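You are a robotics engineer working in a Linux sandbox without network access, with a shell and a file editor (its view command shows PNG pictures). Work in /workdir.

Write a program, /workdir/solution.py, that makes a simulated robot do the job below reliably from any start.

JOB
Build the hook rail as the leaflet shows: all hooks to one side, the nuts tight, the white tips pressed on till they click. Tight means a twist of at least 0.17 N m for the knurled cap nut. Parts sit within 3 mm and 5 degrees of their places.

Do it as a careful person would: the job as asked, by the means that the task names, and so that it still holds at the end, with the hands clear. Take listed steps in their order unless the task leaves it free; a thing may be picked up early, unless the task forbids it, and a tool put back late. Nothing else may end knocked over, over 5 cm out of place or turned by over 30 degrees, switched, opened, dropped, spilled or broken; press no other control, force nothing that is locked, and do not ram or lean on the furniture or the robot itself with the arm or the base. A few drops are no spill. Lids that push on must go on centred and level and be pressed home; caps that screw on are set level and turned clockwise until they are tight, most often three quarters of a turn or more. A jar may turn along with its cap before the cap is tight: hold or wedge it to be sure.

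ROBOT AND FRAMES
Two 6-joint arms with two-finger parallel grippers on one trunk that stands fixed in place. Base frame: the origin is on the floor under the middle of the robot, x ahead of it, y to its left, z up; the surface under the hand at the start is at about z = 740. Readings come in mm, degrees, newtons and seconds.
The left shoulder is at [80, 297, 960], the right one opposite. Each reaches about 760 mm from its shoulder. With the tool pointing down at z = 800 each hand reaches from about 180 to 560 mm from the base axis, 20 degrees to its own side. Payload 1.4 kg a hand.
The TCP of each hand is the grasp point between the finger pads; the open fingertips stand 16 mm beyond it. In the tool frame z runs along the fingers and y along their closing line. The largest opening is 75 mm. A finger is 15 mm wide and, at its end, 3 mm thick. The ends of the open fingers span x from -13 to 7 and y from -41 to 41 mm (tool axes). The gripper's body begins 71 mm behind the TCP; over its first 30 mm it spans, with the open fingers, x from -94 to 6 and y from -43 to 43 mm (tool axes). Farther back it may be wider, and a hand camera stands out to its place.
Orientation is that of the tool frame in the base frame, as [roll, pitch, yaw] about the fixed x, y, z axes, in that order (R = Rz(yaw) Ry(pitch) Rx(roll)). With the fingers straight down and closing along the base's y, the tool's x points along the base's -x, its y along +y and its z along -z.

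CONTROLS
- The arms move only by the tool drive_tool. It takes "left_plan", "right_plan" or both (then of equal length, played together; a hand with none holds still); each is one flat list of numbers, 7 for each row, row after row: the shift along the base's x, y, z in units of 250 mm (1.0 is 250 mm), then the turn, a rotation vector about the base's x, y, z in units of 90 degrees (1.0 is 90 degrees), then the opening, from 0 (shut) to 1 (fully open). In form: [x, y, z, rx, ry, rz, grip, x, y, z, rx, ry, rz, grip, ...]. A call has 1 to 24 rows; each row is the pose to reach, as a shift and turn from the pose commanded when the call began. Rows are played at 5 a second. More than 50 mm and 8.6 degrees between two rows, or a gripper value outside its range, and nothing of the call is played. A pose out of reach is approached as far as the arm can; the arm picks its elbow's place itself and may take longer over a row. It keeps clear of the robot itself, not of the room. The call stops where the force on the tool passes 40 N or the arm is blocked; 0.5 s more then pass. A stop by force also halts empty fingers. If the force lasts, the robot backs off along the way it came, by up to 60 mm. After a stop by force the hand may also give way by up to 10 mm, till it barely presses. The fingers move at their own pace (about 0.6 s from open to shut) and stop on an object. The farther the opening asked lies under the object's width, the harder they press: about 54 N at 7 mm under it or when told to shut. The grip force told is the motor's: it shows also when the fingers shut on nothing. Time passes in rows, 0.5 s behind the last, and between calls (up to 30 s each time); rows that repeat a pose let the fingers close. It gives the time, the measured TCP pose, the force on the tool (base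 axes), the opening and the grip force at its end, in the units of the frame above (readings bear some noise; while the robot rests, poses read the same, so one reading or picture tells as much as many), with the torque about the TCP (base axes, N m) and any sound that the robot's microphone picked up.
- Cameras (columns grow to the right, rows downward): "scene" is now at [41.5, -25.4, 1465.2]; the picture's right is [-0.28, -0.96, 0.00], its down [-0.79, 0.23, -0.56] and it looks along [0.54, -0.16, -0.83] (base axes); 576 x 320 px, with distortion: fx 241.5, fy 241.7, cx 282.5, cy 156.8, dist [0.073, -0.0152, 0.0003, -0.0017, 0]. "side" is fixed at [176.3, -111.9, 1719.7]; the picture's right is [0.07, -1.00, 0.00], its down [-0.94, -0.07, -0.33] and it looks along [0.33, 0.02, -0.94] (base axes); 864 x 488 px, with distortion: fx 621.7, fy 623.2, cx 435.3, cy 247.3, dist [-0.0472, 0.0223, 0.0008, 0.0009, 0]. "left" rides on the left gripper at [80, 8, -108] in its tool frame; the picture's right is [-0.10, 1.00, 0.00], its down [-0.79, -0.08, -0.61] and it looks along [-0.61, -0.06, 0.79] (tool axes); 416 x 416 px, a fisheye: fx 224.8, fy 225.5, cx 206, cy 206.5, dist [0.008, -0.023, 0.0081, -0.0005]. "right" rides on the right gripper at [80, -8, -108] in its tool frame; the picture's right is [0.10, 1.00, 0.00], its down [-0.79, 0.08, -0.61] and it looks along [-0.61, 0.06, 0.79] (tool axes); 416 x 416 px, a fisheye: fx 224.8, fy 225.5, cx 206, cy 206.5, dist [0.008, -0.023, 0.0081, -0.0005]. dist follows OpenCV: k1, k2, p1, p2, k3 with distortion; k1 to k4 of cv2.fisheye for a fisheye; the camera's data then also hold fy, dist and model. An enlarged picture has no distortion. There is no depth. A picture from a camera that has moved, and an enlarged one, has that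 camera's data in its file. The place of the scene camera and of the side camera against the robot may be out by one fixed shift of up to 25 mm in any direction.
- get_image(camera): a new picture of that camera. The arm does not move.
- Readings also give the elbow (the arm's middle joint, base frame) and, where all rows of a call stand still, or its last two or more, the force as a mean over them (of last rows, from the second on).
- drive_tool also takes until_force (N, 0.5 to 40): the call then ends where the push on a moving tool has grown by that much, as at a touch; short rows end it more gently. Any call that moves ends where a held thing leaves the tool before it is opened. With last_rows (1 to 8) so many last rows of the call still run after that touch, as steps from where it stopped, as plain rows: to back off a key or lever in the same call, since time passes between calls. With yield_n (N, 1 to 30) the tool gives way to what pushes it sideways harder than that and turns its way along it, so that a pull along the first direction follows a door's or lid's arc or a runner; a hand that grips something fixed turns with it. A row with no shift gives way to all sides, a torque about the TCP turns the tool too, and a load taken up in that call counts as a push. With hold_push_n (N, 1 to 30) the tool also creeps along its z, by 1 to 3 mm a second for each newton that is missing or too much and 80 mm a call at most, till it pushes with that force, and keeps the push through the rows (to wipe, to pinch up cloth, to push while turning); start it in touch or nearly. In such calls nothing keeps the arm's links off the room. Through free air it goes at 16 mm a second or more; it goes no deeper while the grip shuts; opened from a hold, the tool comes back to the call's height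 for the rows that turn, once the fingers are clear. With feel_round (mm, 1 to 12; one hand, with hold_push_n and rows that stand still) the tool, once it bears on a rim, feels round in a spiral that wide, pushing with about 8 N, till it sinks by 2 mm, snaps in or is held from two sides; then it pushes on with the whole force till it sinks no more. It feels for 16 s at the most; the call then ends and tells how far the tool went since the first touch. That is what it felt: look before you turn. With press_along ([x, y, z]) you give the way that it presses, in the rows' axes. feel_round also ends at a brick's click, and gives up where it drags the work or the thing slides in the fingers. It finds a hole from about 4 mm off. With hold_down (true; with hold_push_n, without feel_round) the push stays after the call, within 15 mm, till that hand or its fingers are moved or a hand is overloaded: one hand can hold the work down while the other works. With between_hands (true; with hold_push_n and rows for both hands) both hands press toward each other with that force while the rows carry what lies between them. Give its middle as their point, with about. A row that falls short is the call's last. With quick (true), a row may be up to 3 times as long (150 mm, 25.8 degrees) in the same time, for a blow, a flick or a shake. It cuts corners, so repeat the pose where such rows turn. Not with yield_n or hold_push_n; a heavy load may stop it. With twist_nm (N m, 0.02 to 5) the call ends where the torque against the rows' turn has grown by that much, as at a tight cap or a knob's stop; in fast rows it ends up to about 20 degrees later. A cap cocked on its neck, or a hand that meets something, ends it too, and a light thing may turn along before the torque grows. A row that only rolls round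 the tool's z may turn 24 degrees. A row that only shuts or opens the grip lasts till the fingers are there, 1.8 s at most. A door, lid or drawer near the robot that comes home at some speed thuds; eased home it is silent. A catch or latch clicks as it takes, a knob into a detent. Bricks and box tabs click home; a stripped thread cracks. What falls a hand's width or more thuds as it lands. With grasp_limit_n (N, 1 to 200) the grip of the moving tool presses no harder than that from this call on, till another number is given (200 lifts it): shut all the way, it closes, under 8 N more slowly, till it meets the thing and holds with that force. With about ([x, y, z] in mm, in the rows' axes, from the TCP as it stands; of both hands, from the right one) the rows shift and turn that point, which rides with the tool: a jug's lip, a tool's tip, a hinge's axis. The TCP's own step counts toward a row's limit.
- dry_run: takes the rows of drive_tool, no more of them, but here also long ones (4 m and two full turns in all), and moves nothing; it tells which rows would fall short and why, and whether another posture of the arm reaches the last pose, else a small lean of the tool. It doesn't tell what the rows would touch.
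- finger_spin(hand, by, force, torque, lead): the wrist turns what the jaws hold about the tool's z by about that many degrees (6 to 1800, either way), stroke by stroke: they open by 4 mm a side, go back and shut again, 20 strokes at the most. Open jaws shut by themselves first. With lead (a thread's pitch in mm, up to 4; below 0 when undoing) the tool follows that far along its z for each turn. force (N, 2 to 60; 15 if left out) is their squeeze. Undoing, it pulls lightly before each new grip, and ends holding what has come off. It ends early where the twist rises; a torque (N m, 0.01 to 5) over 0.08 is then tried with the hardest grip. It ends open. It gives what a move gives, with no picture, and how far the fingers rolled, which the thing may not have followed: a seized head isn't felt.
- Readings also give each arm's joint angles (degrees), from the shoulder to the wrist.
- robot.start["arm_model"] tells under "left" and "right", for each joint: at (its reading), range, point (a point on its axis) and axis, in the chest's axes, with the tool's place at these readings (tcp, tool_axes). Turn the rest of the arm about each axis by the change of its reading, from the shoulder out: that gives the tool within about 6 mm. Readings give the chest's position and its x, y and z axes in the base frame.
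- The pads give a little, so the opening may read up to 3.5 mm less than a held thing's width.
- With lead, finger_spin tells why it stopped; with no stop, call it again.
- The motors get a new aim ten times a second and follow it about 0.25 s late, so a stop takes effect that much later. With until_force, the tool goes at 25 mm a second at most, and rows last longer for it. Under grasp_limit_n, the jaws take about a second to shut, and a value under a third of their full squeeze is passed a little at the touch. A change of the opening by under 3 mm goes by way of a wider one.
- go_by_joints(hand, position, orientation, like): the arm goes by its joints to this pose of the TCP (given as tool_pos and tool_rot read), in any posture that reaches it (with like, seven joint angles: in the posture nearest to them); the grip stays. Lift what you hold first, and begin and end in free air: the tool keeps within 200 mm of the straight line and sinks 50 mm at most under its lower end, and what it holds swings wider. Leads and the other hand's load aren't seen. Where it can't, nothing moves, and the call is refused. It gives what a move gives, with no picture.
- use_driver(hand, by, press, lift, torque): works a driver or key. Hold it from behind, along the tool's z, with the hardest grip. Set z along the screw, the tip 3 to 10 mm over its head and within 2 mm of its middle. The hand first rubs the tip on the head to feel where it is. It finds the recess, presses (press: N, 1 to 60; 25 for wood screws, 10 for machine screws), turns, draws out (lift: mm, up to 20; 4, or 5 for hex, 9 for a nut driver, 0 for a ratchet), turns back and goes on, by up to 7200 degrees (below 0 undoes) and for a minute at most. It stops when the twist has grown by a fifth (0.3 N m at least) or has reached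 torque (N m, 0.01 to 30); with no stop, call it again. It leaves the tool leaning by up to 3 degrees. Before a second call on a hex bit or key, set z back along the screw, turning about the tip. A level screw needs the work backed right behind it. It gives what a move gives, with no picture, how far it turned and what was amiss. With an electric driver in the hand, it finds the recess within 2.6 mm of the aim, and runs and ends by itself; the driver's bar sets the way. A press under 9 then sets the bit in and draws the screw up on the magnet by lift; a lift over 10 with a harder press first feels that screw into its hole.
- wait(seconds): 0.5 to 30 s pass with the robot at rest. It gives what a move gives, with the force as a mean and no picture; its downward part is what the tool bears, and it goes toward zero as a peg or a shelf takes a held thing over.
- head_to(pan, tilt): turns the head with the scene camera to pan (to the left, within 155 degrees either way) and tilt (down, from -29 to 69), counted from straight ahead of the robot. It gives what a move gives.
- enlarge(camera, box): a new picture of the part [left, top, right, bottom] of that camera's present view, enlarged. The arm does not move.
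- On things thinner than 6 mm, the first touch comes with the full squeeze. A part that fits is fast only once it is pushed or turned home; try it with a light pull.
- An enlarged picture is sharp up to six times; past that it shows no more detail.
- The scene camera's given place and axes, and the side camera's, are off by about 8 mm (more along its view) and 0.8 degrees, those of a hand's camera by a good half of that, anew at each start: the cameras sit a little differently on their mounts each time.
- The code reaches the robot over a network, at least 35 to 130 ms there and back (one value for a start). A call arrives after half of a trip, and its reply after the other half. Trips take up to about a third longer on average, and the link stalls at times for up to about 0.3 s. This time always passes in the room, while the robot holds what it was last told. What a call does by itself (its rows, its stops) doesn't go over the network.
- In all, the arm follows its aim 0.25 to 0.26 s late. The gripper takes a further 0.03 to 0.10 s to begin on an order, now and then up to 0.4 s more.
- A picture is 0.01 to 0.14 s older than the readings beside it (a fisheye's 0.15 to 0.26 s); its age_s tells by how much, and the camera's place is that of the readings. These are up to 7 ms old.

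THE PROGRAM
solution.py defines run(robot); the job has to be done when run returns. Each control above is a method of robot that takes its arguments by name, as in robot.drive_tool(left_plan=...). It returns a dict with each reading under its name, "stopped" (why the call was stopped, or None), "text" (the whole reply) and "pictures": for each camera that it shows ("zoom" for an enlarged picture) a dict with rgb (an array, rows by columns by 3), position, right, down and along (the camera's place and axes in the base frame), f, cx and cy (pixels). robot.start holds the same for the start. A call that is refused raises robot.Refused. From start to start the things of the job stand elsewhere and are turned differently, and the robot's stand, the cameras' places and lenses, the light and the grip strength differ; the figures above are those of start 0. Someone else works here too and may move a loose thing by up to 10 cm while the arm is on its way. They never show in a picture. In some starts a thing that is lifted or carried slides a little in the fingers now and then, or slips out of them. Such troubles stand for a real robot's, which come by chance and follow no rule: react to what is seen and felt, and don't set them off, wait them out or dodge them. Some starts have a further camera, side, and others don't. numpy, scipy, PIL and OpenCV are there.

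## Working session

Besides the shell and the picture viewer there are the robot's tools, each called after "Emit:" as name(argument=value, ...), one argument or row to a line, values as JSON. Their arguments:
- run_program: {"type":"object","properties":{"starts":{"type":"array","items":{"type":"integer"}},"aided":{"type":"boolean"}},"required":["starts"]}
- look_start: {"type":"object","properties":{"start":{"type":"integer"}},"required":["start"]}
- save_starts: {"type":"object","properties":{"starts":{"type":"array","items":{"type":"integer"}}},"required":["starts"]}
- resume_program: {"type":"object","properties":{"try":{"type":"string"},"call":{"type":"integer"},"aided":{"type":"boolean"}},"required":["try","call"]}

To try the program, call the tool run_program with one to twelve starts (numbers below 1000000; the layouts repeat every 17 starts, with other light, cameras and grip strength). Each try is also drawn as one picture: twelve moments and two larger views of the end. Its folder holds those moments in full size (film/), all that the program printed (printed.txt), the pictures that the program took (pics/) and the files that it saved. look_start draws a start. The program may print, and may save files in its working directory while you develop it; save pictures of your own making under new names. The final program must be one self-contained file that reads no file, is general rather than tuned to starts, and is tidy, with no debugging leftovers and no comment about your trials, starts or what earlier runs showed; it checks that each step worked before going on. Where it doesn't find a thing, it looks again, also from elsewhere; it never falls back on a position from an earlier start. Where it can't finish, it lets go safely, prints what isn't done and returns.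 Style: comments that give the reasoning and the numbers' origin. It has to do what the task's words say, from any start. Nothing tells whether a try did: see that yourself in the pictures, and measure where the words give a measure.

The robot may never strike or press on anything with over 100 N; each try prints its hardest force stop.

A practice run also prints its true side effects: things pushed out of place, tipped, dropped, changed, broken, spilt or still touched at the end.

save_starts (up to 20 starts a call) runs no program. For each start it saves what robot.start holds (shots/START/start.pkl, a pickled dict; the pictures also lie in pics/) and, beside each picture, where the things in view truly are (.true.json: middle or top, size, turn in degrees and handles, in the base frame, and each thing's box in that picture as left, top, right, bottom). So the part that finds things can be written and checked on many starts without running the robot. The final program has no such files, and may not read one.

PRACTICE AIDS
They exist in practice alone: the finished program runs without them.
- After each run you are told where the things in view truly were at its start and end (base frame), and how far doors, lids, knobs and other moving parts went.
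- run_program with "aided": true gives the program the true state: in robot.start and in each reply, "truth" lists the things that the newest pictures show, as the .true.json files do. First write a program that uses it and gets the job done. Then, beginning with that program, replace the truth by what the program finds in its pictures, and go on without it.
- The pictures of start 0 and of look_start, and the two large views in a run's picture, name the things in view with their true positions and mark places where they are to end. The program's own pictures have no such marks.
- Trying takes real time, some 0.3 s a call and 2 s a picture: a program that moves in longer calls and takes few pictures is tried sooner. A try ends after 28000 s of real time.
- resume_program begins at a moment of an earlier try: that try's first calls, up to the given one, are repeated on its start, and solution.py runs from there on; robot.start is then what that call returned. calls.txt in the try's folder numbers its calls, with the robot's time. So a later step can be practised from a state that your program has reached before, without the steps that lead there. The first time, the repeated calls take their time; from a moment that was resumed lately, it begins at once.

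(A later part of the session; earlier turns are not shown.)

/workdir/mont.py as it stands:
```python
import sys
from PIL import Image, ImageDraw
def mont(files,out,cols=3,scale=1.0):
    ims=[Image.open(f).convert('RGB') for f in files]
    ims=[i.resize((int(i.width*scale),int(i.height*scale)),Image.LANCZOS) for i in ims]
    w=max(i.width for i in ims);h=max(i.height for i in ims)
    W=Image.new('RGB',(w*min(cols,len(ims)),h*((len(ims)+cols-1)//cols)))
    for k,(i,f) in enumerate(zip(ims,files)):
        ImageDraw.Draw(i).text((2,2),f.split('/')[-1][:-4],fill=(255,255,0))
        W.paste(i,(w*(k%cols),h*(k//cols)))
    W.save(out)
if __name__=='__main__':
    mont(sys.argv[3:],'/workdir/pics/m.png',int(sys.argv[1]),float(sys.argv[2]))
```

```bash
cd /workdir; for s in 1 3; do echo "--- $s"; cat runs/013_start$s/log.txt | grep -v "settle\|^look\|^shut\|^survey\|^fing\|^held" | cut -c1-250; done
```

```text
--- 1
table [339.4  20.8 759.1] [-2.7 -2.4  0.8]
table [ 299.9 -200.5  759.7] [1.3 0.2 1.6]
table [ 399.  -541.2  758.4] [ 1.7 -1.3  2.3]
cal [-0.   0.8 -0.2  2.1 -0.1 -1.1 -3.1 -2.   1.7 -0.5 -1.  -0.2 -0.1  0.5  0.6] [ 391.2 -203.6  737. ] [0.4 0.4 1.1 1.  1.8 1.  0.4 1.4 2.1 1.2 1.9 0.6 0.7 1.4 1.6 0.4 1.2 1.5 0.7 2.4] [ 0.7  0.7 -0.8]
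== fetch spacer 0 0.00 0.00 [286.2  50.6 740. ] 30.93 92.30
pin [1.3 1.  0.9] 0.63
touch 2.01 [ 0.  -0.8  1.7]
pin [-0.1 -0.3  0. ] 0.76
peck 0 0 depth 47.48 [-0.7 -0.8] [ 0.2 -0.9  1.5]
== fetch spacer 0 0.00 0.00 [415.6  18.3 740. ] 20.93 131.30
pin [ 0.8 -0.   0.2] 0.61
touch 1.92 [-0.4 -0.1  0.4]
pin [0.6 0.5 0. ] 0.63
peck 0 0 depth 47.59 [-1.  -0.5] [-1.2 -0.5  1.6]
== fetch spacer 0 0.00 0.00 [531.6 -56.2 740. ] 10.93 171.50
pin [0.2 0.6 0.1] 0.59
touch 1.66 [-0.4 -0.4  1.4]
pin [ 0.4 -0.9  0. ] 0.61
peck 0 0 depth 47.57 [-0.3  0.2] [-0.5  0.7  1.7]
== fetch spacer -10 0.00 0.00 [452.9  77.6 740. ] -9.07 212.30
pin [-0.3 -0.1  0.3] 0.52
touch 1.36 [-2.4  0.4  0.8]
pin [-0.2  0.7  0. ] 0.45
peck 0 0 depth 48.20 [-0.5 -0.4] [0.8 0.  1.2]
STATE spacer 253.00 call 151 {'drive_tool': [94, 225.40000000000003], 'head_to': [1, 0.8], 'get_image': [2, 2.7], 'enlarge': [54, 48.899999999999984]}
== fetch bar 0 90 0 [ 465.4 -130.1  754. ] 0.93 253.00
pin [ 0.7 -2.2 -0.2] 0.63
peck 0 0 depth 30.80 [-0.   0.7] [-0.7 -0.3  0.8]
STATE bar 298.50 call 176 {'drive_tool': [108, 282.00000000000006], 'head_to': [1, 0.8], 'get_image': [2, 2.7], 'enlarge': [65, 63.19999999999998]}
== fetch hook 0 180 0.00 [ 230.  -340.6  740. ] -179.07 298.50
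pin [ 1.1 -0.   0.7] 0.70
touch 1.96 [-0.8 -0.2  1.1]
peck 0 0 depth 25.86 [-0.4  0.7] [2.4 1.2 2.8]
== relay right hook prong 0 280 [ 209.2 -438.7  740. ] [280.   0. 740.]
set down stopped in row 4 (right hand): the force on the tool changed by as much as was asked; the commanded pose now lies on the row's line, as far along as the tool got [-1.   0.8 -0.1]
== fetch hook 0 180 0.00 [279.    0.8 740. ] -179.07 397.20
pin [ 0.1 -0.1  0.2] 0.78
touch 0.74 [-0.6  1.   0.6]
peck 0 0 depth 25.72 [0.3 0.8] [-1.6  0.5  1.2]
== fetch hook 0 180 0.00 [ 387.  -463.3  740. ] -179.07 436.70
pin [ 0.  -0.4  0.4] 0.71
touch 0.30 [-1.  -1.5  1.5]
peck 0 0 depth 25.61 [-0.7  0.5] [-0.8  0.1  1.7]
== fetch hook 0 165 0.00 [ 473.9 -575.2  740. ] -179.07 476.00
SETBACK a hook is not where it was None
Traceback (most recent call last):
  File "solution.py", line 1463, in run
    try: J.fit(seat);break
         ~~~~~^^^^^^
  File "solution.py", line 1402, in fit
    grip, load, place = self.fetch(seat)
                        ~~~~~~~~~~^^^^^^
  File "solution.py", line 1298, in fetch
    return grip, self.take(arm, grip, start, part), end
                 ~~~~~~~~~^^^^^^^^^^^^^^^^^^^^^^^^
  File "solution.py", line 1212, in take
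    raise Setback("a %s is not where it was" % part.kind)
<run_path>.Setback: a hook is not where it was

During handling of the above exception, another exception occurred:

Traceback (most recent call last):
  File "solution.py", line 1467, in run
    pl=J.plate;J.survey();J.plate=pl
               ~~~~~~~~^^
  File "solution.py", line 1093, in survey
    self.plate = level(self.map.strip("plate", 62, TABLE), TABLE)
                 ~~~~~^^^^^^^^^^^^^^^^^^^^^^^^^^^^^^^^^^^^^^^^^^^
  File "solution.py", line 1092, in <lambda>
    level = lambda thing, height: thing.at(self.map.ground(self.map.view.pixels(thing.pos), height))
                                  ^^^^^^^^
AttributeError: 'NoneType' object has no attribute 'at'

--- 3
table [358.2  40.9 757.5] [-0.4  0.6  0.9]
table [ 299.5 -201.   758.6] [1.9 1.1 3. ]
table [ 399.2 -501.1  759.1] [ 1.6 -1.3  2.1]
cal [ 0.  -0.3  1.6  1.6 -1.8  2.8 19.8 -0.2  2.1 -0.   0.1 -0.4  0.3  0.3  0.7] [ 432.4 -156.8  737.7] [0.7 0.6 1.  1.3 1.4 0.4 0.3 0.4 0.3 0.6 1.3 0.5 0.6 0.4 1.  0.9 1.2 1.1 1.3 1.  1.2 1.1 0.8] [-1.1 -0.1  1.6]
== fetch spacer 0 0.00 0.00 [338.2 -48.7 740. ] 40.10 89.40
pin [2.4 2.  0.2] 0.65
touch 1.63 [-4.1 -2.5  0.6]
pin [ 0.9 -0.5  0. ] 0.69
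peck 0 0 depth -0.37 [1.1 1.1] [-3.5 -3.   0.6]
peck 1.50 0 depth 2.15 [ 0.2 -0.8] [ 0.  -0.2  0.8]
peck -1.50 0 depth 48.03 [-1.5 -0.9] [2.2 2.5 2.2]
== fetch spacer 0 0.00 0.00 [341.5 114.1 740. ] 30.10 138.30
SETBACK the right hand was stopped on its way stopped in row 3 (right hand): the force on the tool passed its limit at 40 N (the readings are from after the stop); the commanded pose is now the measured one
```

```bash
cd /workdir; grep -h "^fingers" runs/0{08,09,12}_*/log.txt | grep -v "\] \[" | cut -c1-50; grep -h "^look" runs/013_start1/log.txt | cut -c1-90; tail -7 runs/013_start3/log.txt | cut -c1-100; tail -4 runs/013_start3/calls.txt; python3 mont.py 3 0.8 $(ls runs/013_start1/*.jpg | tail -1) $(ls runs/013_start3/film/*.png | tail -2)
```

```text
fingers right [-4.1 -2.1 -6.1] 0.39
fingers left [10.  -0.7 -6.8] 0.41
fingers right [ 4.9  5.6 -2.8] 0.46
fingers left [-3.2  2.1  4.7] 0.43
fingers right [ 1.6  2.8 -3.2] 0.51
fingers left [-3.6  1.8 -0.1] 0.44
fingers right [-4.  -2.1 -6.4] 0.48
fingers left [ 9.9 -0.7 -6.9] 0.49
fingers right [-3.1 -2.5 -1.5] 0.42
fingers right [-5.6  0.1  0.8] 0.50
fingers right [-3.1 -2.5 -1.5] 0.42
fingers right [-5.6  0.1  0.8] 0.50
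fingers right [ 0.8 -0.3 -3.2] 0.48
fingers right [-1.8  3.   0.7] 0.50
look spacer [ 1.8 -0.6 -0.1] [ 1.7 -0.6 -0. ] 0.00 0.81
look spacer [-0.9  0.1 -0.7] [-0.7 -0.4  0.4] 0.00 0.78
look spacer [ 1.1 -0.5 -1.9] [ 1.1 -1.4 -0.3] 0.00 0.73
look spacer [ 0.1  1.4 -2.5] [ 0.2  0.5 -0.9] 0.00 0.84
look spacer [ 1.1  3.9 -0.9] [ 0.8  4.2 -0.1] 0.00 0.45
look spacer [ 3.3 -2.1 -5. ] [ 2.  -1.1 -2.8] 0.00 0.81
look spacer [ 2.3  1.  -2.2] [ 1.6  1.4 -0.3] 0.00 0.70
look spacer [ 1.3  0.4 -2.3] [ 0.8  0.2 -1.5] 0.00 0.77
look bar [ 1.7 -0.9 -3.2] [ 1.7 -0.9 -3.2] 0.14 0.73
look bar [ 0.7 -0.7  0.8] [ 0.7 -0.7  0.8] -0.08 0.83
look hook [ 1.1  0.3 -0. ] [ 1.1  0.3 -0. ] 2.99 0.53
look hook [ 0.2 -0.9 -0.1] [ 0.1 -0.6  0.4] -0.57 0.66
look hook [ 2.5  0.4 -0.1] [ 2.5  0.4 -0. ] 2.91 0.53
look hook [-0.3  0.3 -0.4] [-0.2  0.1 -0.4] -0.28 0.51
look hook [ 0.6  0.3 -0.4] [ 0.4  0.3 -0.1] 0.05 0.57
look hook [-0.8  0.1 -0.5] [-0.4  0.  -0.2] 0.48 0.61
look hook [ 3.5  3.2 -0.1] [ 3.5  3.2 -0. ] -3.47 0.39
look hook [-0.6 -0.2 -1.1] [-0.4 -0.1 -0.6] 2.40 0.54
look hook [ 2.8  2.5 -0.3] [ 2.7  2.6 -0. ] -1.52 0.42
look hook [ 1.5 -0.1 -0.2] [ 0.8 -0.7 -1.4] -0.62 0.38
peck 0 0 depth -0.37 [1.1 1.1] [-3.5 -3.   0.6]
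  settle [-0.1 -0.7 -1.9] [-0.1 -0.1  0.1]
peck 1.50 0 depth 2.15 [ 0.2 -0.8] [ 0.  -0.2  0.8]
  settle [-0.6 -1.  -2. ] [-0.3  0.3 -0.1]
peck -1.50 0 depth 48.03 [-1.5 -0.9] [2.2 2.5 2.2]
== fetch spacer 0 0.00 0.00 [341.5 114.1 740. ] 30.10 138.30
SETBACK the right hand was stopped on its way stopped in row 3 (right hand): the force on the tool p
90 136.9 s drive_tool
91 138.3 s drive_tool
92 142.5 s drive_tool
93 144.0 s drive_tool
```

View /workdir/pics/m.png

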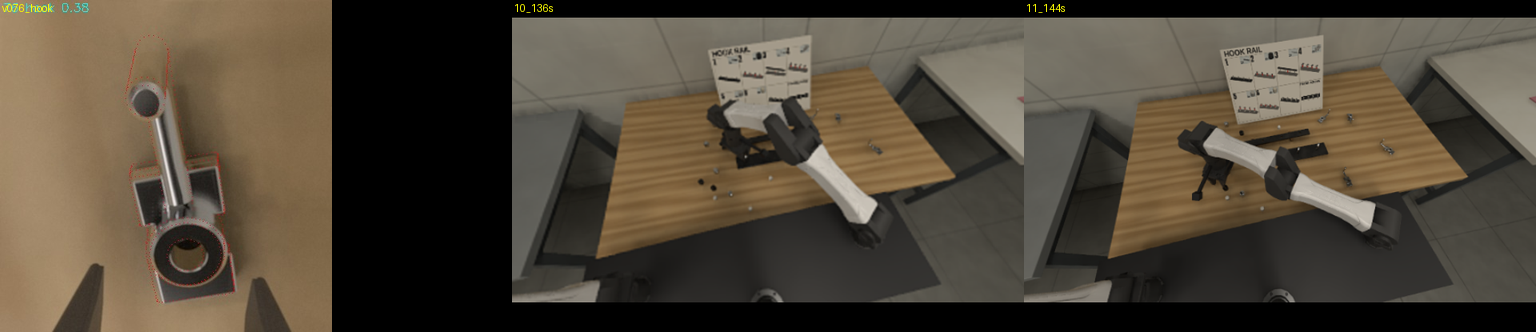

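```bash
cd /workdir && ls && wc -l src/*.py dev/*.py && cat build.sh
```

```text
__pycache__
build.sh
bund.py
dev
dev0.py
kin0.py
lay.py
lib.py
mont.py
pics
runs
shots
solution.py
src
start0
t.py
t2.py
tplan.py
vis0.py
  107 src/10_kin.py
  172 src/15_shapes.py
   55 src/20_view.py
  137 src/25_fit.py
  127 src/30_survey.py
  277 src/40_arm.py
  164 src/50_plan.py
  224 src/60_job.py
  148 src/70_build.py
   44 dev/00_log.py
   33 dev/collect1.py
   17 dev/e1.py
   16 dev/e2.py
   23 dev/e3.py
   35 dev/e4.py
 1579 total
#!/bin/bash
# build.sh [dev file]: src/*.py (+ dev main) -> solution.py
cd /workdir; cat src/*.py $@ > solution.py; python3 -m py_compile solution.py
```

```bash
cd /workdir && cat src/10_kin.py src/15_shapes.py
```

```text
import copy
import functools

import numpy as np
import cv2
from scipy.spatial import ConvexHull
from scipy.optimize import least_squares
from scipy.spatial.transform import Rotation

# ---------------------------------------------------------------- geometry
# All lengths are in mm, all angles in degrees.

UP = np.array([0.0, 0.0, 1.0])
DOWN = np.diag([-1.0, 1.0, -1.0])    # tool axes: fingers down, camera toward the robot
TABLE = 740.0                        # the calibration makes this the table's height


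def unit(v):
    return v / np.maximum(np.linalg.norm(v, axis=-1, keepdims=True), 1e-9)


def norm(v):
    return np.linalg.norm(v, axis=-1)


def wrap(angle, period=360.0):
    return (angle + period / 2) % period - period / 2


def heading(v):
    return np.degrees(np.arctan2(v[..., 1], v[..., 0]))


def flat(angle):
    """Level unit vector with this heading."""
    a = np.radians(angle)
    return np.stack([np.cos(a), np.sin(a), 0 * a], -1)


def turn(axis, angle):
    """Rotation about x (0), y (1) or z (2); takes arrays of angles too."""
    a = np.radians(np.asarray(angle, float))
    i, j = (axis + 1) % 3, (axis + 2) % 3
    m = np.zeros(a.shape + (3, 3))
    m[..., axis, axis] = 1
    m[..., i, i] = m[..., j, j] = np.cos(a)
    m[..., j, i] = np.sin(a)
    m[..., i, j] = -np.sin(a)
    return m


def from_rotvec(v):
    return Rotation.from_rotvec(v, degrees=True).as_matrix()


def to_rotvec(m):
    return Rotation.from_matrix(m).as_rotvec(degrees=True)


def attitude(yaw, tilt=0.0, roll=0.0):
    """Tool axes. yaw: where the camera looks; tilt swings the fingers that way,
    about their closing line; roll lifts one end of the closing line."""
    return turn(2, yaw) @ turn(0, roll) @ turn(1, -np.asarray(tilt, float)) @ DOWN


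# ---------------------------------------------------------------- kinematics
# Link lengths as robot.start["arm_model"] gives them; both arms are alike.

SHOULDER_OUT, UPPER_ARM, FOREARM = 20.0, 264.0, float(np.hypot(245, 60))
FOREARM_KINK = float(np.degrees(np.arctan2(60, 245)))
WRIST_LINK = 74.0
WRIST_TO_TCP = np.array([44.0, 0.0, 166.3])      # tool axes
# Joint ranges: pan, shoulder, elbow, wrist pitch, wrist yaw (0 = straight), roll.
# The elbow's lower end is where the arm is stretched out.
JOINT_LOW = np.array([-120.0, -60.0, FOREARM_KINK, -88.0, -88.0, -118.0])
JOINT_HIGH = np.array([120.0, 118.0, 165.0, 88.0, 88.0, 118.0])


def forward(q):
    """TCP position (from the top of the pan axis) and tool axes for joint angles q."""
    upper = np.radians(q[..., 1])
    fore = np.radians(q[..., 1] + q[..., 2] - FOREARM_KINK)
    pitch = q[..., 1] + q[..., 2] + q[..., 3]
    link = np.radians(pitch)
    out = SHOULDER_OUT + UPPER_ARM * np.sin(upper) + FOREARM * np.sin(fore) + WRIST_LINK * np.sin(link)
    up = UPPER_ARM * np.cos(upper) + FOREARM * np.cos(fore) + WRIST_LINK * np.cos(link)
    axes = turn(2, q[..., 0]) @ turn(1, pitch - 180) @ turn(0, q[..., 4]) @ turn(2, q[..., 5]) @ DOWN
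    return flat(q[..., 0]) * out[..., None] + UP * up[..., None] + axes @ WRIST_TO_TCP, axes


def inverse(pos, axes):
    """Joint angles, elbow up. Out of reach, the elbow comes out under its lower end."""
    wrist = pos - axes @ WRIST_TO_TCP
    pan = heading(wrist)
    local = turn(2, -pan) @ axes
    pitch = np.degrees(np.arctan2(local[..., 0, 2], local[..., 2, 2])) % 360
    yaw = np.degrees(np.arcsin(np.clip(local[..., 1, 2], -1, 1)))
    rest = turn(0, -yaw) @ turn(1, 180 - pitch) @ local @ DOWN
    out = norm(wrist[..., :2]) - SHOULDER_OUT - WRIST_LINK * np.sin(np.radians(pitch))
    up = wrist[..., 2] - WRIST_LINK * np.cos(np.radians(pitch))
    cos_bend = (out ** 2 + up ** 2 - UPPER_ARM ** 2 - FOREARM ** 2) / (2 * UPPER_ARM * FOREARM)
    bend = np.arccos(np.clip(cos_bend, -1, 1))
    shoulder = np.degrees(np.arctan2(out, up)
                          - np.arctan2(FOREARM * np.sin(bend), UPPER_ARM + FOREARM * np.cos(bend)))
    elbow = np.degrees(bend) + FOREARM_KINK - 100 * np.maximum(cos_bend - 1, 0)
    return np.stack([pan, shoulder, elbow, pitch - shoulder - elbow, yaw, heading(rest[..., 0])], -1)



# ---------------------------------------------------------------- shapes
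# Every thing is a few convex solids. They give the edges to look for in a picture,
# tell what hides what, and tell how near the hand would come.

def segment(start, end, step):
    """Points along a straight edge, each followed by the edge's direction."""
    count = max(1, int(round(norm(end - start) / step)))
    points = start + np.outer((np.arange(count) + 0.5) / count, end - start)
    return np.c_[points, np.tile(unit(end - start), (count, 1))]


def circle(radius, height, step):
    around = np.linspace(0, 360, max(8, int(2 * np.pi * radius / step)), endpoint=False)
    return np.c_[flat(around) * radius + UP * height, flat(around + 90)]


class Lathe:
    """A turned solid: (radius, height) pairs from its foot up. On a smooth one only
    the outline shows, on the others every rim."""

    def __init__(self, profile, at=(0, 0, 0), axes=np.eye(3), bore=0.0, smooth=False):
        self.radii, self.heights = np.array(profile, float).T
        self.at, self.axes, self.bore, self.smooth = np.array(at, float), axes, bore, smooth

    def gap(self, points):
        local = (points - self.at) @ self.axes
        z = local[..., 2]
        return np.maximum(norm(local[..., :2]) - np.interp(z, self.heights, self.radii),
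                          np.maximum(self.heights[0] - z, z - self.heights[-1]))

    def edges(self, eye, step):
        eye = (eye - self.at) @ self.axes
        r, z = self.radii, self.heights
        # A face is seen where the cosine of the angle from the eye's side exceeds its limit.
        limits = (r[:-1] - (z[:-1] - eye[2]) * np.diff(r) / np.diff(z)) / norm(eye[:2])
        limits = np.r_[2 * np.sign(eye[2] - z[0]), limits, 2 * np.sign(z[-1] - eye[2])]
        found = [circle(self.bore, z[-1], step)] if self.bore else []
        for i in range(len(r)):
            rim = circle(r[i], z[i], step)
            cosine = rim[:, :2] @ unit(eye[:2]) / r[i]
            below, above = cosine > limits[i], cosine > limits[i + 1]
            found.append(rim[below ^ above if self.smooth else below | above])
            if abs(limits[i + 1]) < 1:
                for way in flat(heading(eye) + np.degrees(np.arccos(limits[i + 1])) * np.array([-1, 1])):
                    found.append(segment(way * r[i] + UP * z[i], way * r[i + 1] + UP * z[i + 1], step))
        found = np.concatenate(found)
        return np.c_[found[:, :3] @ self.axes.T + self.at, found[:, 3:] @ self.axes.T]


class Hull:
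    """The convex solid round these corners."""

    def __init__(self, corners):
        hull = ConvexHull(corners)
        self.corners, self.planes = hull.points, hull.equations
        self.creases = [hull.points[np.intersect1d(hull.simplices[a], hull.simplices[b])]
                        for a, others in enumerate(hull.neighbors) for b in others
                        if a < b and self.planes[a, :3] @ self.planes[b, :3] < 0.99]

    def gap(self, points):
        return (points @ self.planes[:, :3].T + self.planes[:, 3]).max(-1)

    def edges(self, eye, step):
        return np.concatenate([segment(a, b, step) for a, b in self.creases])


class Drilled:
    """A flat solid with upright holes through it."""

    def __init__(self, solid, places, radius):
        self.solid, self.places, self.radius = solid, places, radius

    def gap(self, points):
        to_hole = norm(points[..., None, :2] - self.places[:, :2]).min(-1)
        return np.maximum(self.solid.gap(points), self.radius - to_hole)

    def edges(self, eye, step):
        # The rims are drawn closer than the long edges, since they alone tell the lengthwise place.
        rims = [circle(self.radius, z, step / 2) + np.r_[place, 0, 0, 0]
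                for z in np.unique(self.solid.corners[:, 2]) for place in self.places]
        return np.concatenate([self.solid.edges(eye, step)] + rims)


def block(xs, ys, zs):
    return Hull([(x, y, z) for x in xs for y in ys for z in zs])


def fingers(opening, length):
    """The last `length` mm of both fingers, in tool axes. As the hand's camera shows them,
    they are straight on its side, and widen and thicken evenly from a flat end."""
    return [Hull([(x, side * (opening / 2 + y), FINGERTIP - back) for back in (0, length)
                  for x in (7, -4.2 - 0.9 * back) for y in (0, 2.75 + 0.173 * back)]) for side in (-1, 1)]


# The parts' sizes, measured in enlarged pictures. A part's origin is in the middle of
# its foot (a hook's: under its hub); a hook's prong lies along x, the rail along y.
FINGERTIP = 16.0
STUD_PLACES = np.outer([127.5, 42.5, -42.5, -127.5], [0, 1, 0])
STUD_TOP = 56.0
PRONG = np.array([47.0, 0.0, 0.0])
PRONG_TOP = 40.0


def stud(at):
    return [Lathe([(4, 6), (4, 39)], at, smooth=True), Lathe([(4, 38.7), (4, 54.4), (2.9, STUD_TOP)], at)]


SHAPES = {
    "stud": stud((0, 0, 0)),
    "plate": [block((-30, 30), (-170, 170), (0, 6))] + [solid for at in STUD_PLACES for solid in stud(at)],
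    "bar": [Drilled(block((-15, 15), (-170, 170), (0, 6)), STUD_PLACES, 4.7)],
    "spacer": [Lathe([(10, 0), (10, 16)], bore=5.6)],
    "nut": [Lathe([(10.7, 0), (10.9, 15.3)], smooth=True), Lathe([(10.9, 16.6), (8, 21.6), (7.3, 22)])],
    "tip": [Lathe([(7.5, 0), (7.5, 12.6), (6.1, 14.6), (4, 16)], smooth=True)],
    "hook": [Lathe([(3.5, 8), (3.5, PRONG[0])], (0, 0, 9.8), turn(1, 90), smooth=True),
             Lathe([(3.5, 9.8), (3.5, 38.8), (2.4, PRONG_TOP)], PRONG),
             Lathe([(10, 4), (10, 15), (9, 16)], bore=4.6)]
            + [block((side * inner, side * 19), (-11, 11), zs)
               for side in (-1, 1) for inner, zs in ((5.5, (4, 8)), (15.5, (0, 4)))],
}


SIGHT_STEPS = np.r_[0.5, 1, 2, 3, 4.5, 6:30:2, 30:100:4, 100:200:8]      # along a line of sight


class Thing:
    """Solids with a pose: a part, the fingers, or something in the way."""

    def __init__(self, kind, pos, axes=np.eye(3), solids=None):
        self.kind, self.pos, self.axes = kind, np.array(pos, float), axes
        self.solids = SHAPES[kind] if solids is None else solids
        self.match = 0.0

    def at(self, pos, axes=None):
        return Thing(self.kind, pos, self.axes if axes is None else axes, self.solids)

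    def seen_from(self, pos, axes):
        """The same thing in the frame with this pose."""
        return self.at((self.pos - pos) @ axes, axes.T @ self.axes)

    def carried_by(self, pos, axes):
        return self.at(pos + axes @ self.pos, axes @ self.axes)

    def world(self, points):
        return points @ self.axes.T + self.pos

    def gap(self, points):
        """About how far these points are from it; below 0 inside."""
        local = (points - self.pos) @ self.axes
        return functools.reduce(np.minimum, (solid.gap(local) for solid in self.solids))

    @property
    def yaw(self):
        return heading(self.axes[:, 0])

    def skin(self):
        """Points along its edges, close enough that no finger fits between them."""
        above = np.array([1.0, 0, 2000])
        return self.world(np.concatenate([solid.edges(above, 5.0)[:, :3] for solid in self.solids]))

    def edges(self, eye, step, cover=()):
        """Points on the edges that show from there, and the edges' directions."""
        found = np.concatenate([solid.edges((eye - self.pos) @ self.axes, step) for solid in self.solids])
        points = self.world(found[:, :3])
        rays = points[:, None] + unit(eye - points)[:, None] * SIGHT_STEPS[:, None]
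        seen = self.gap(rays).min(1) > -0.15
        for other in cover:
            seen &= other.gap(rays).min(1) > 0.7
        return points[seen], found[seen, 3:] @ self.axes.T
```

```bash
cd /workdir && cat src/20_view.py src/25_fit.py
```

```text
# ---------------------------------------------------------------- pictures

class View:
    """A picture, its lens, and where its camera stood (axes: right, down, along)."""

    def __init__(self, picture):
        self.rgb = np.asarray(picture["rgb"])
        self.size = np.array(self.rgb.shape[1::-1])
        u, _, vt = np.linalg.svd(np.array([picture["right"], picture["down"], picture["along"]]).T)
        self.axes, self.pos = u @ vt, np.array(picture["position"], float)
        self.focal = np.array([picture["f"], picture.get("fy", picture["f"])], float)
        self.centre = np.array([picture["cx"], picture["cy"]], float)
        self.dist = picture.get("dist")
        self.fisheye = picture.get("model") == "fisheye"
        self.joints = self.tool = None            # a hand's picture: see Arm.place

    def pixels(self, points):
        seen = (points - self.pos) @ self.axes
        if self.fisheye:
            side = np.maximum(norm(seen[..., :2]), 1e-9)
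            a = np.arctan2(side, seen[..., 2])
            bent = a * (1 + sum(k * a ** (2 * i + 2) for i, k in enumerate(self.dist)))
            xy = seen[..., :2] * (bent / side)[..., None]
        else:
            xy = seen[..., :2] / np.maximum(seen[..., 2:], 1e-3)
            if self.dist is not None:
                r2 = np.minimum((xy ** 2).sum(-1, keepdims=True), 3.0)
                xy = xy * (1 + self.dist[0] * r2 + self.dist[1] * r2 ** 2)
        return xy * self.focal + self.centre

    def shows(self, pixels, border=2):
        inside = ((pixels >= border) & (pixels <= self.size - 1 - border)).all(-1)
        if self.fisheye:                          # the corners lie outside the lens's circle
            inside &= norm(pixels - self.centre) < 0.56 * self.size[0]
        return inside

    def box(self, points, least):
        """The box for enlarge that holds these points, at least that wide."""
        px = self.pixels(points)
        shape = self.size / self.size[0]
        width = min(max(least, *((px.max(0) - px.min(0)) / shape)), self.size[0])
        half = width * shape / 2
        middle = np.clip((px.max(0) + px.min(0)) / 2, half, self.size - half)
        return [int(round(v)) for v in (*(middle - half), *(middle + half))]


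    def crop(self, points, margin):
        """The part that shows these points and that many pixels around them."""
        px = self.pixels(np.atleast_2d(points))
        low = np.clip(px.min(0) - margin, 0, self.size - 8).astype(int)
        high = np.clip(px.max(0) + margin, low + 8, self.size).astype(int)
        part = copy.copy(self)
        part.rgb, part.size, part.centre = self.rgb[low[1]:high[1], low[0]:high[0]], high - low, self.centre - low
        return part


# ---------------------------------------------------------------- fitting a shape to a picture

DIRECTIONS = 12          # edge directions told apart in the coarse search
CLEAR_EDGE = 0.12        # a step of this share of the brightness counts as a full edge
DARK = 25.0              # added to the brightness, so that grain in black doesn't count


def outline(view, thing, step, cover):
    """The thing's edge points within the picture, their pixels and unit normals."""
    points, ways = thing.edges(view.pos, step, cover)
    px = view.pixels(points)
    along = unit(view.pixels(points + 0.05 * ways) - px)
    inside = view.shows(px, 3)
    return points[inside], px[inside], (along[:, ::-1] * [1, -1])[inside]


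def motion(view, thing, points):
    """Pixels that these points move for each mm of shift and degree of turn of the thing."""
    moves = [np.broadcast_to(e, points.shape) for e in np.eye(3)]
    moves += [np.radians(np.cross(e, points - thing.pos)) for e in np.eye(3)]
    px = view.pixels(points)
    return np.stack([(view.pixels(points + 0.01 * m) - px) / 0.01 for m in moves], -1)


def edge_maps(view, shrink):
    """For each direction, how clearly an edge runs that way near each pixel (0 to 1)."""
    image = cv2.GaussianBlur(view.rgb.astype(np.float32), (0, 0), 0.4 + 0.6 * shrink)
    small = cv2.warpAffine(np.log(image + DARK), np.diag([1 / shrink] * 3)[:2], tuple((view.size / shrink).astype(int)))
    dy, dx = np.gradient(small, axis=(0, 1))
    xx, yy, xy = (dx * dx).mean(2), (dy * dy).mean(2), (dx * dy).mean(2)
    maps = []
    for a in np.arange(DIRECTIONS) * 2 * np.pi / DIRECTIONS:
        across = np.sqrt(np.maximum((xx - yy) * np.cos(a) + 2 * xy * np.sin(a), 0))
        maps.append(3 * across / (3 * across + CLEAR_EDGE))
    return np.array(maps, np.float32)


def search(view, thing, reach, turns=(0,), grain=0.7, step=1.5, cover=(), level=True):
    """Slide the outline over the picture, up to `reach` mm and at each of these turns,
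    to where it meets the most edges. With `level` the thing keeps its height."""
    middle = thing.edges(view.pos, 4 * step)[0].mean(0)
    rates = motion(view, thing, middle)[:, :3] * [1, 1, 0 if level else 1]
    scale = np.linalg.norm(rates, 2)
    shrink = max(1.0, grain * scale)
    half = int(np.ceil(reach * scale / shrink))
    maps = np.pad(edge_maps(view, shrink), ((0, 0), (half, half + 2), (half, half + 2)))
    grid = np.stack(np.meshgrid(*[np.arange(-half, half + 1)] * 2), -1) * shrink
    shifts = grid @ np.linalg.pinv(rates).T
    # Of two equal matches the nearer one is the likelier.
    favour = np.where(norm(shifts) <= reach, 1 - 0.1 * (norm(shifts) / reach) ** 2, 0)
    best = thing.at(thing.pos)
    for angle in turns:
        trial = thing.at(thing.pos, turn(2, angle) @ thing.axes)
        _, px, normals = outline(view, trial, step, cover)
        kinds = np.round(heading(normals) / 180 * DIRECTIONS).astype(int) % DIRECTIONS
        total = np.zeros(favour.shape, np.float32)
        for kind, (x, y) in zip(kinds, np.round(px / shrink).astype(int)):
            total += maps[kind, y:y + 2 * half + 1, x:x + 2 * half + 1]
        scores = total * favour / max(len(px), 1)
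        if scores.max() > best.match:
            best = trial.at(thing.pos + shifts.reshape(-1, 3)[scores.argmax()])
            best.match = scores.max()
    return best


def find_edges(image, px, normals, reach):
    """Across each outline point, the offset in pixels of the best edge and its clearness."""
    offsets = np.arange(-np.ceil(reach) - 2, np.ceil(reach) + 2.1, 0.5)
    profile = 0
    for aside in (-2, 0, 2):
        at = px[:, None] + normals[:, None] * offsets[:, None] + aside * (normals[:, ::-1] * [1, -1])[:, None]
        profile += cv2.remap(image, at.astype(np.float32), None, cv2.INTER_LINEAR, borderMode=cv2.BORDER_REPLICATE) / 3
    steps = norm(profile[:, 4:] - profile[:, :-4]) / (norm(profile).mean(1, keepdims=True) + np.sqrt(3) * DARK)
    before, here, after = steps[:, :-2], steps[:, 1:-1], steps[:, 2:]
    clear = np.where((here >= before) & (here > after), 2 * here / (2 * here + CLEAR_EDGE), 0)
    exact = offsets[3:-3] + 0.25 * (before - after) / np.minimum(before - 2 * here + after, -1e-9)
    pick = np.arange(len(px)), (clear * np.exp(-0.5 * (offsets[3:-3] / reach) ** 2 * 2)).argmax(1)
    return np.clip(exact[pick], -2 * reach, 2 * reach), clear[pick]


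def refine(views, thing, spread, step=0.8, cover=(), prior=None):
    """Draw the outline onto the nearest edges. `spread` is how far the pose may differ
    from the prior one: three shifts and three turns. The result's `match` is the share
    of its outline that lies on a clear edge."""
    prior = prior or thing
    spread = np.array(spread, float) + 1e-4
    images = [cv2.GaussianBlur(view.rgb.astype(np.float32), (0, 0), 1.0) for view in views]
    for reach_mm, least in ((1.0, 3), (0.7, 2.5), (0.5, 2), (0.4, 1.5), (0.3, 1.5), (0.3, 1.5)):
        found = [np.zeros((0, 9))]
        for view, image in zip(views, images):
            points, px, normals = outline(view, thing, step, cover)
            if len(points):
                rates = np.einsum("ni,nij->nj", normals, motion(view, thing, points))
                reach = max(reach_mm * norm(rates[:, :3]).mean(), least)
                found.append(np.c_[(*find_edges(image, px, normals, reach), np.full(len(px), reach), rates)])
        found = np.concatenate(found)
        if len(found) < 10:
            return thing.at(thing.pos)
        (offsets, clear, reach), rates = found[:, :3].T, found[:, 3:]
        drift = np.r_[thing.pos - prior.pos, to_rotvec(thing.axes @ prior.axes.T)]
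        change = np.zeros(6)
        for _ in range(4):
            misses = (offsets - rates @ change) / reach
            # Neighbouring points err alike, so the outline counts as 50 readings to a pixel.
            weights = clear ** 2 / (1 + (2 * misses) ** 2) ** 2 * 50 / len(found)
            change = np.linalg.solve((rates.T * weights) @ rates + np.diag(spread ** -2.0),
                                     (rates.T * weights) @ offsets - drift / spread ** 2)
        thing = thing.at(thing.pos + change[:3], from_rotvec(change[3:]) @ thing.axes)
    thing.match = np.mean((clear > 0.35) & (np.abs(misses) < 0.7))
    thing.soft = np.mean(clear * np.exp(-(misses * reach) ** 2))
    return thing


def sight_line(found):
    """From the camera to the middle of what it saw of a thing. A fit gets this
    direction right even where reflections make it miss the distance by 5 mm."""
    return unit(found.edges(found.view.pos, 3.0)[0].mean(0) - found.view.pos)


def raised(found, rise):
    """The pose that looks the same in its picture but lies that much higher."""
    ray = sight_line(found)
    return found.at(found.pos + ray * rise / ray[2])


def crossing(fits, height):
    """Where the lines of sight of several fits meet, at about this height. The doubts are
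    0.4 mm across a line (gear play), 4 mm along it, and 1.5 mm in the height."""
    weight = np.outer(UP, UP) / 1.5 ** 2
    total = weight @ UP * height
    for found in fits:
        ray = sight_line(found)
        own = np.eye(3) / 0.4 ** 2 + np.outer(ray, ray) * (1 / 4 ** 2 - 1 / 0.4 ** 2)
        weight, total = weight + own, total + own @ found.pos
    return fits[-1].at(np.linalg.solve(weight, total))
```

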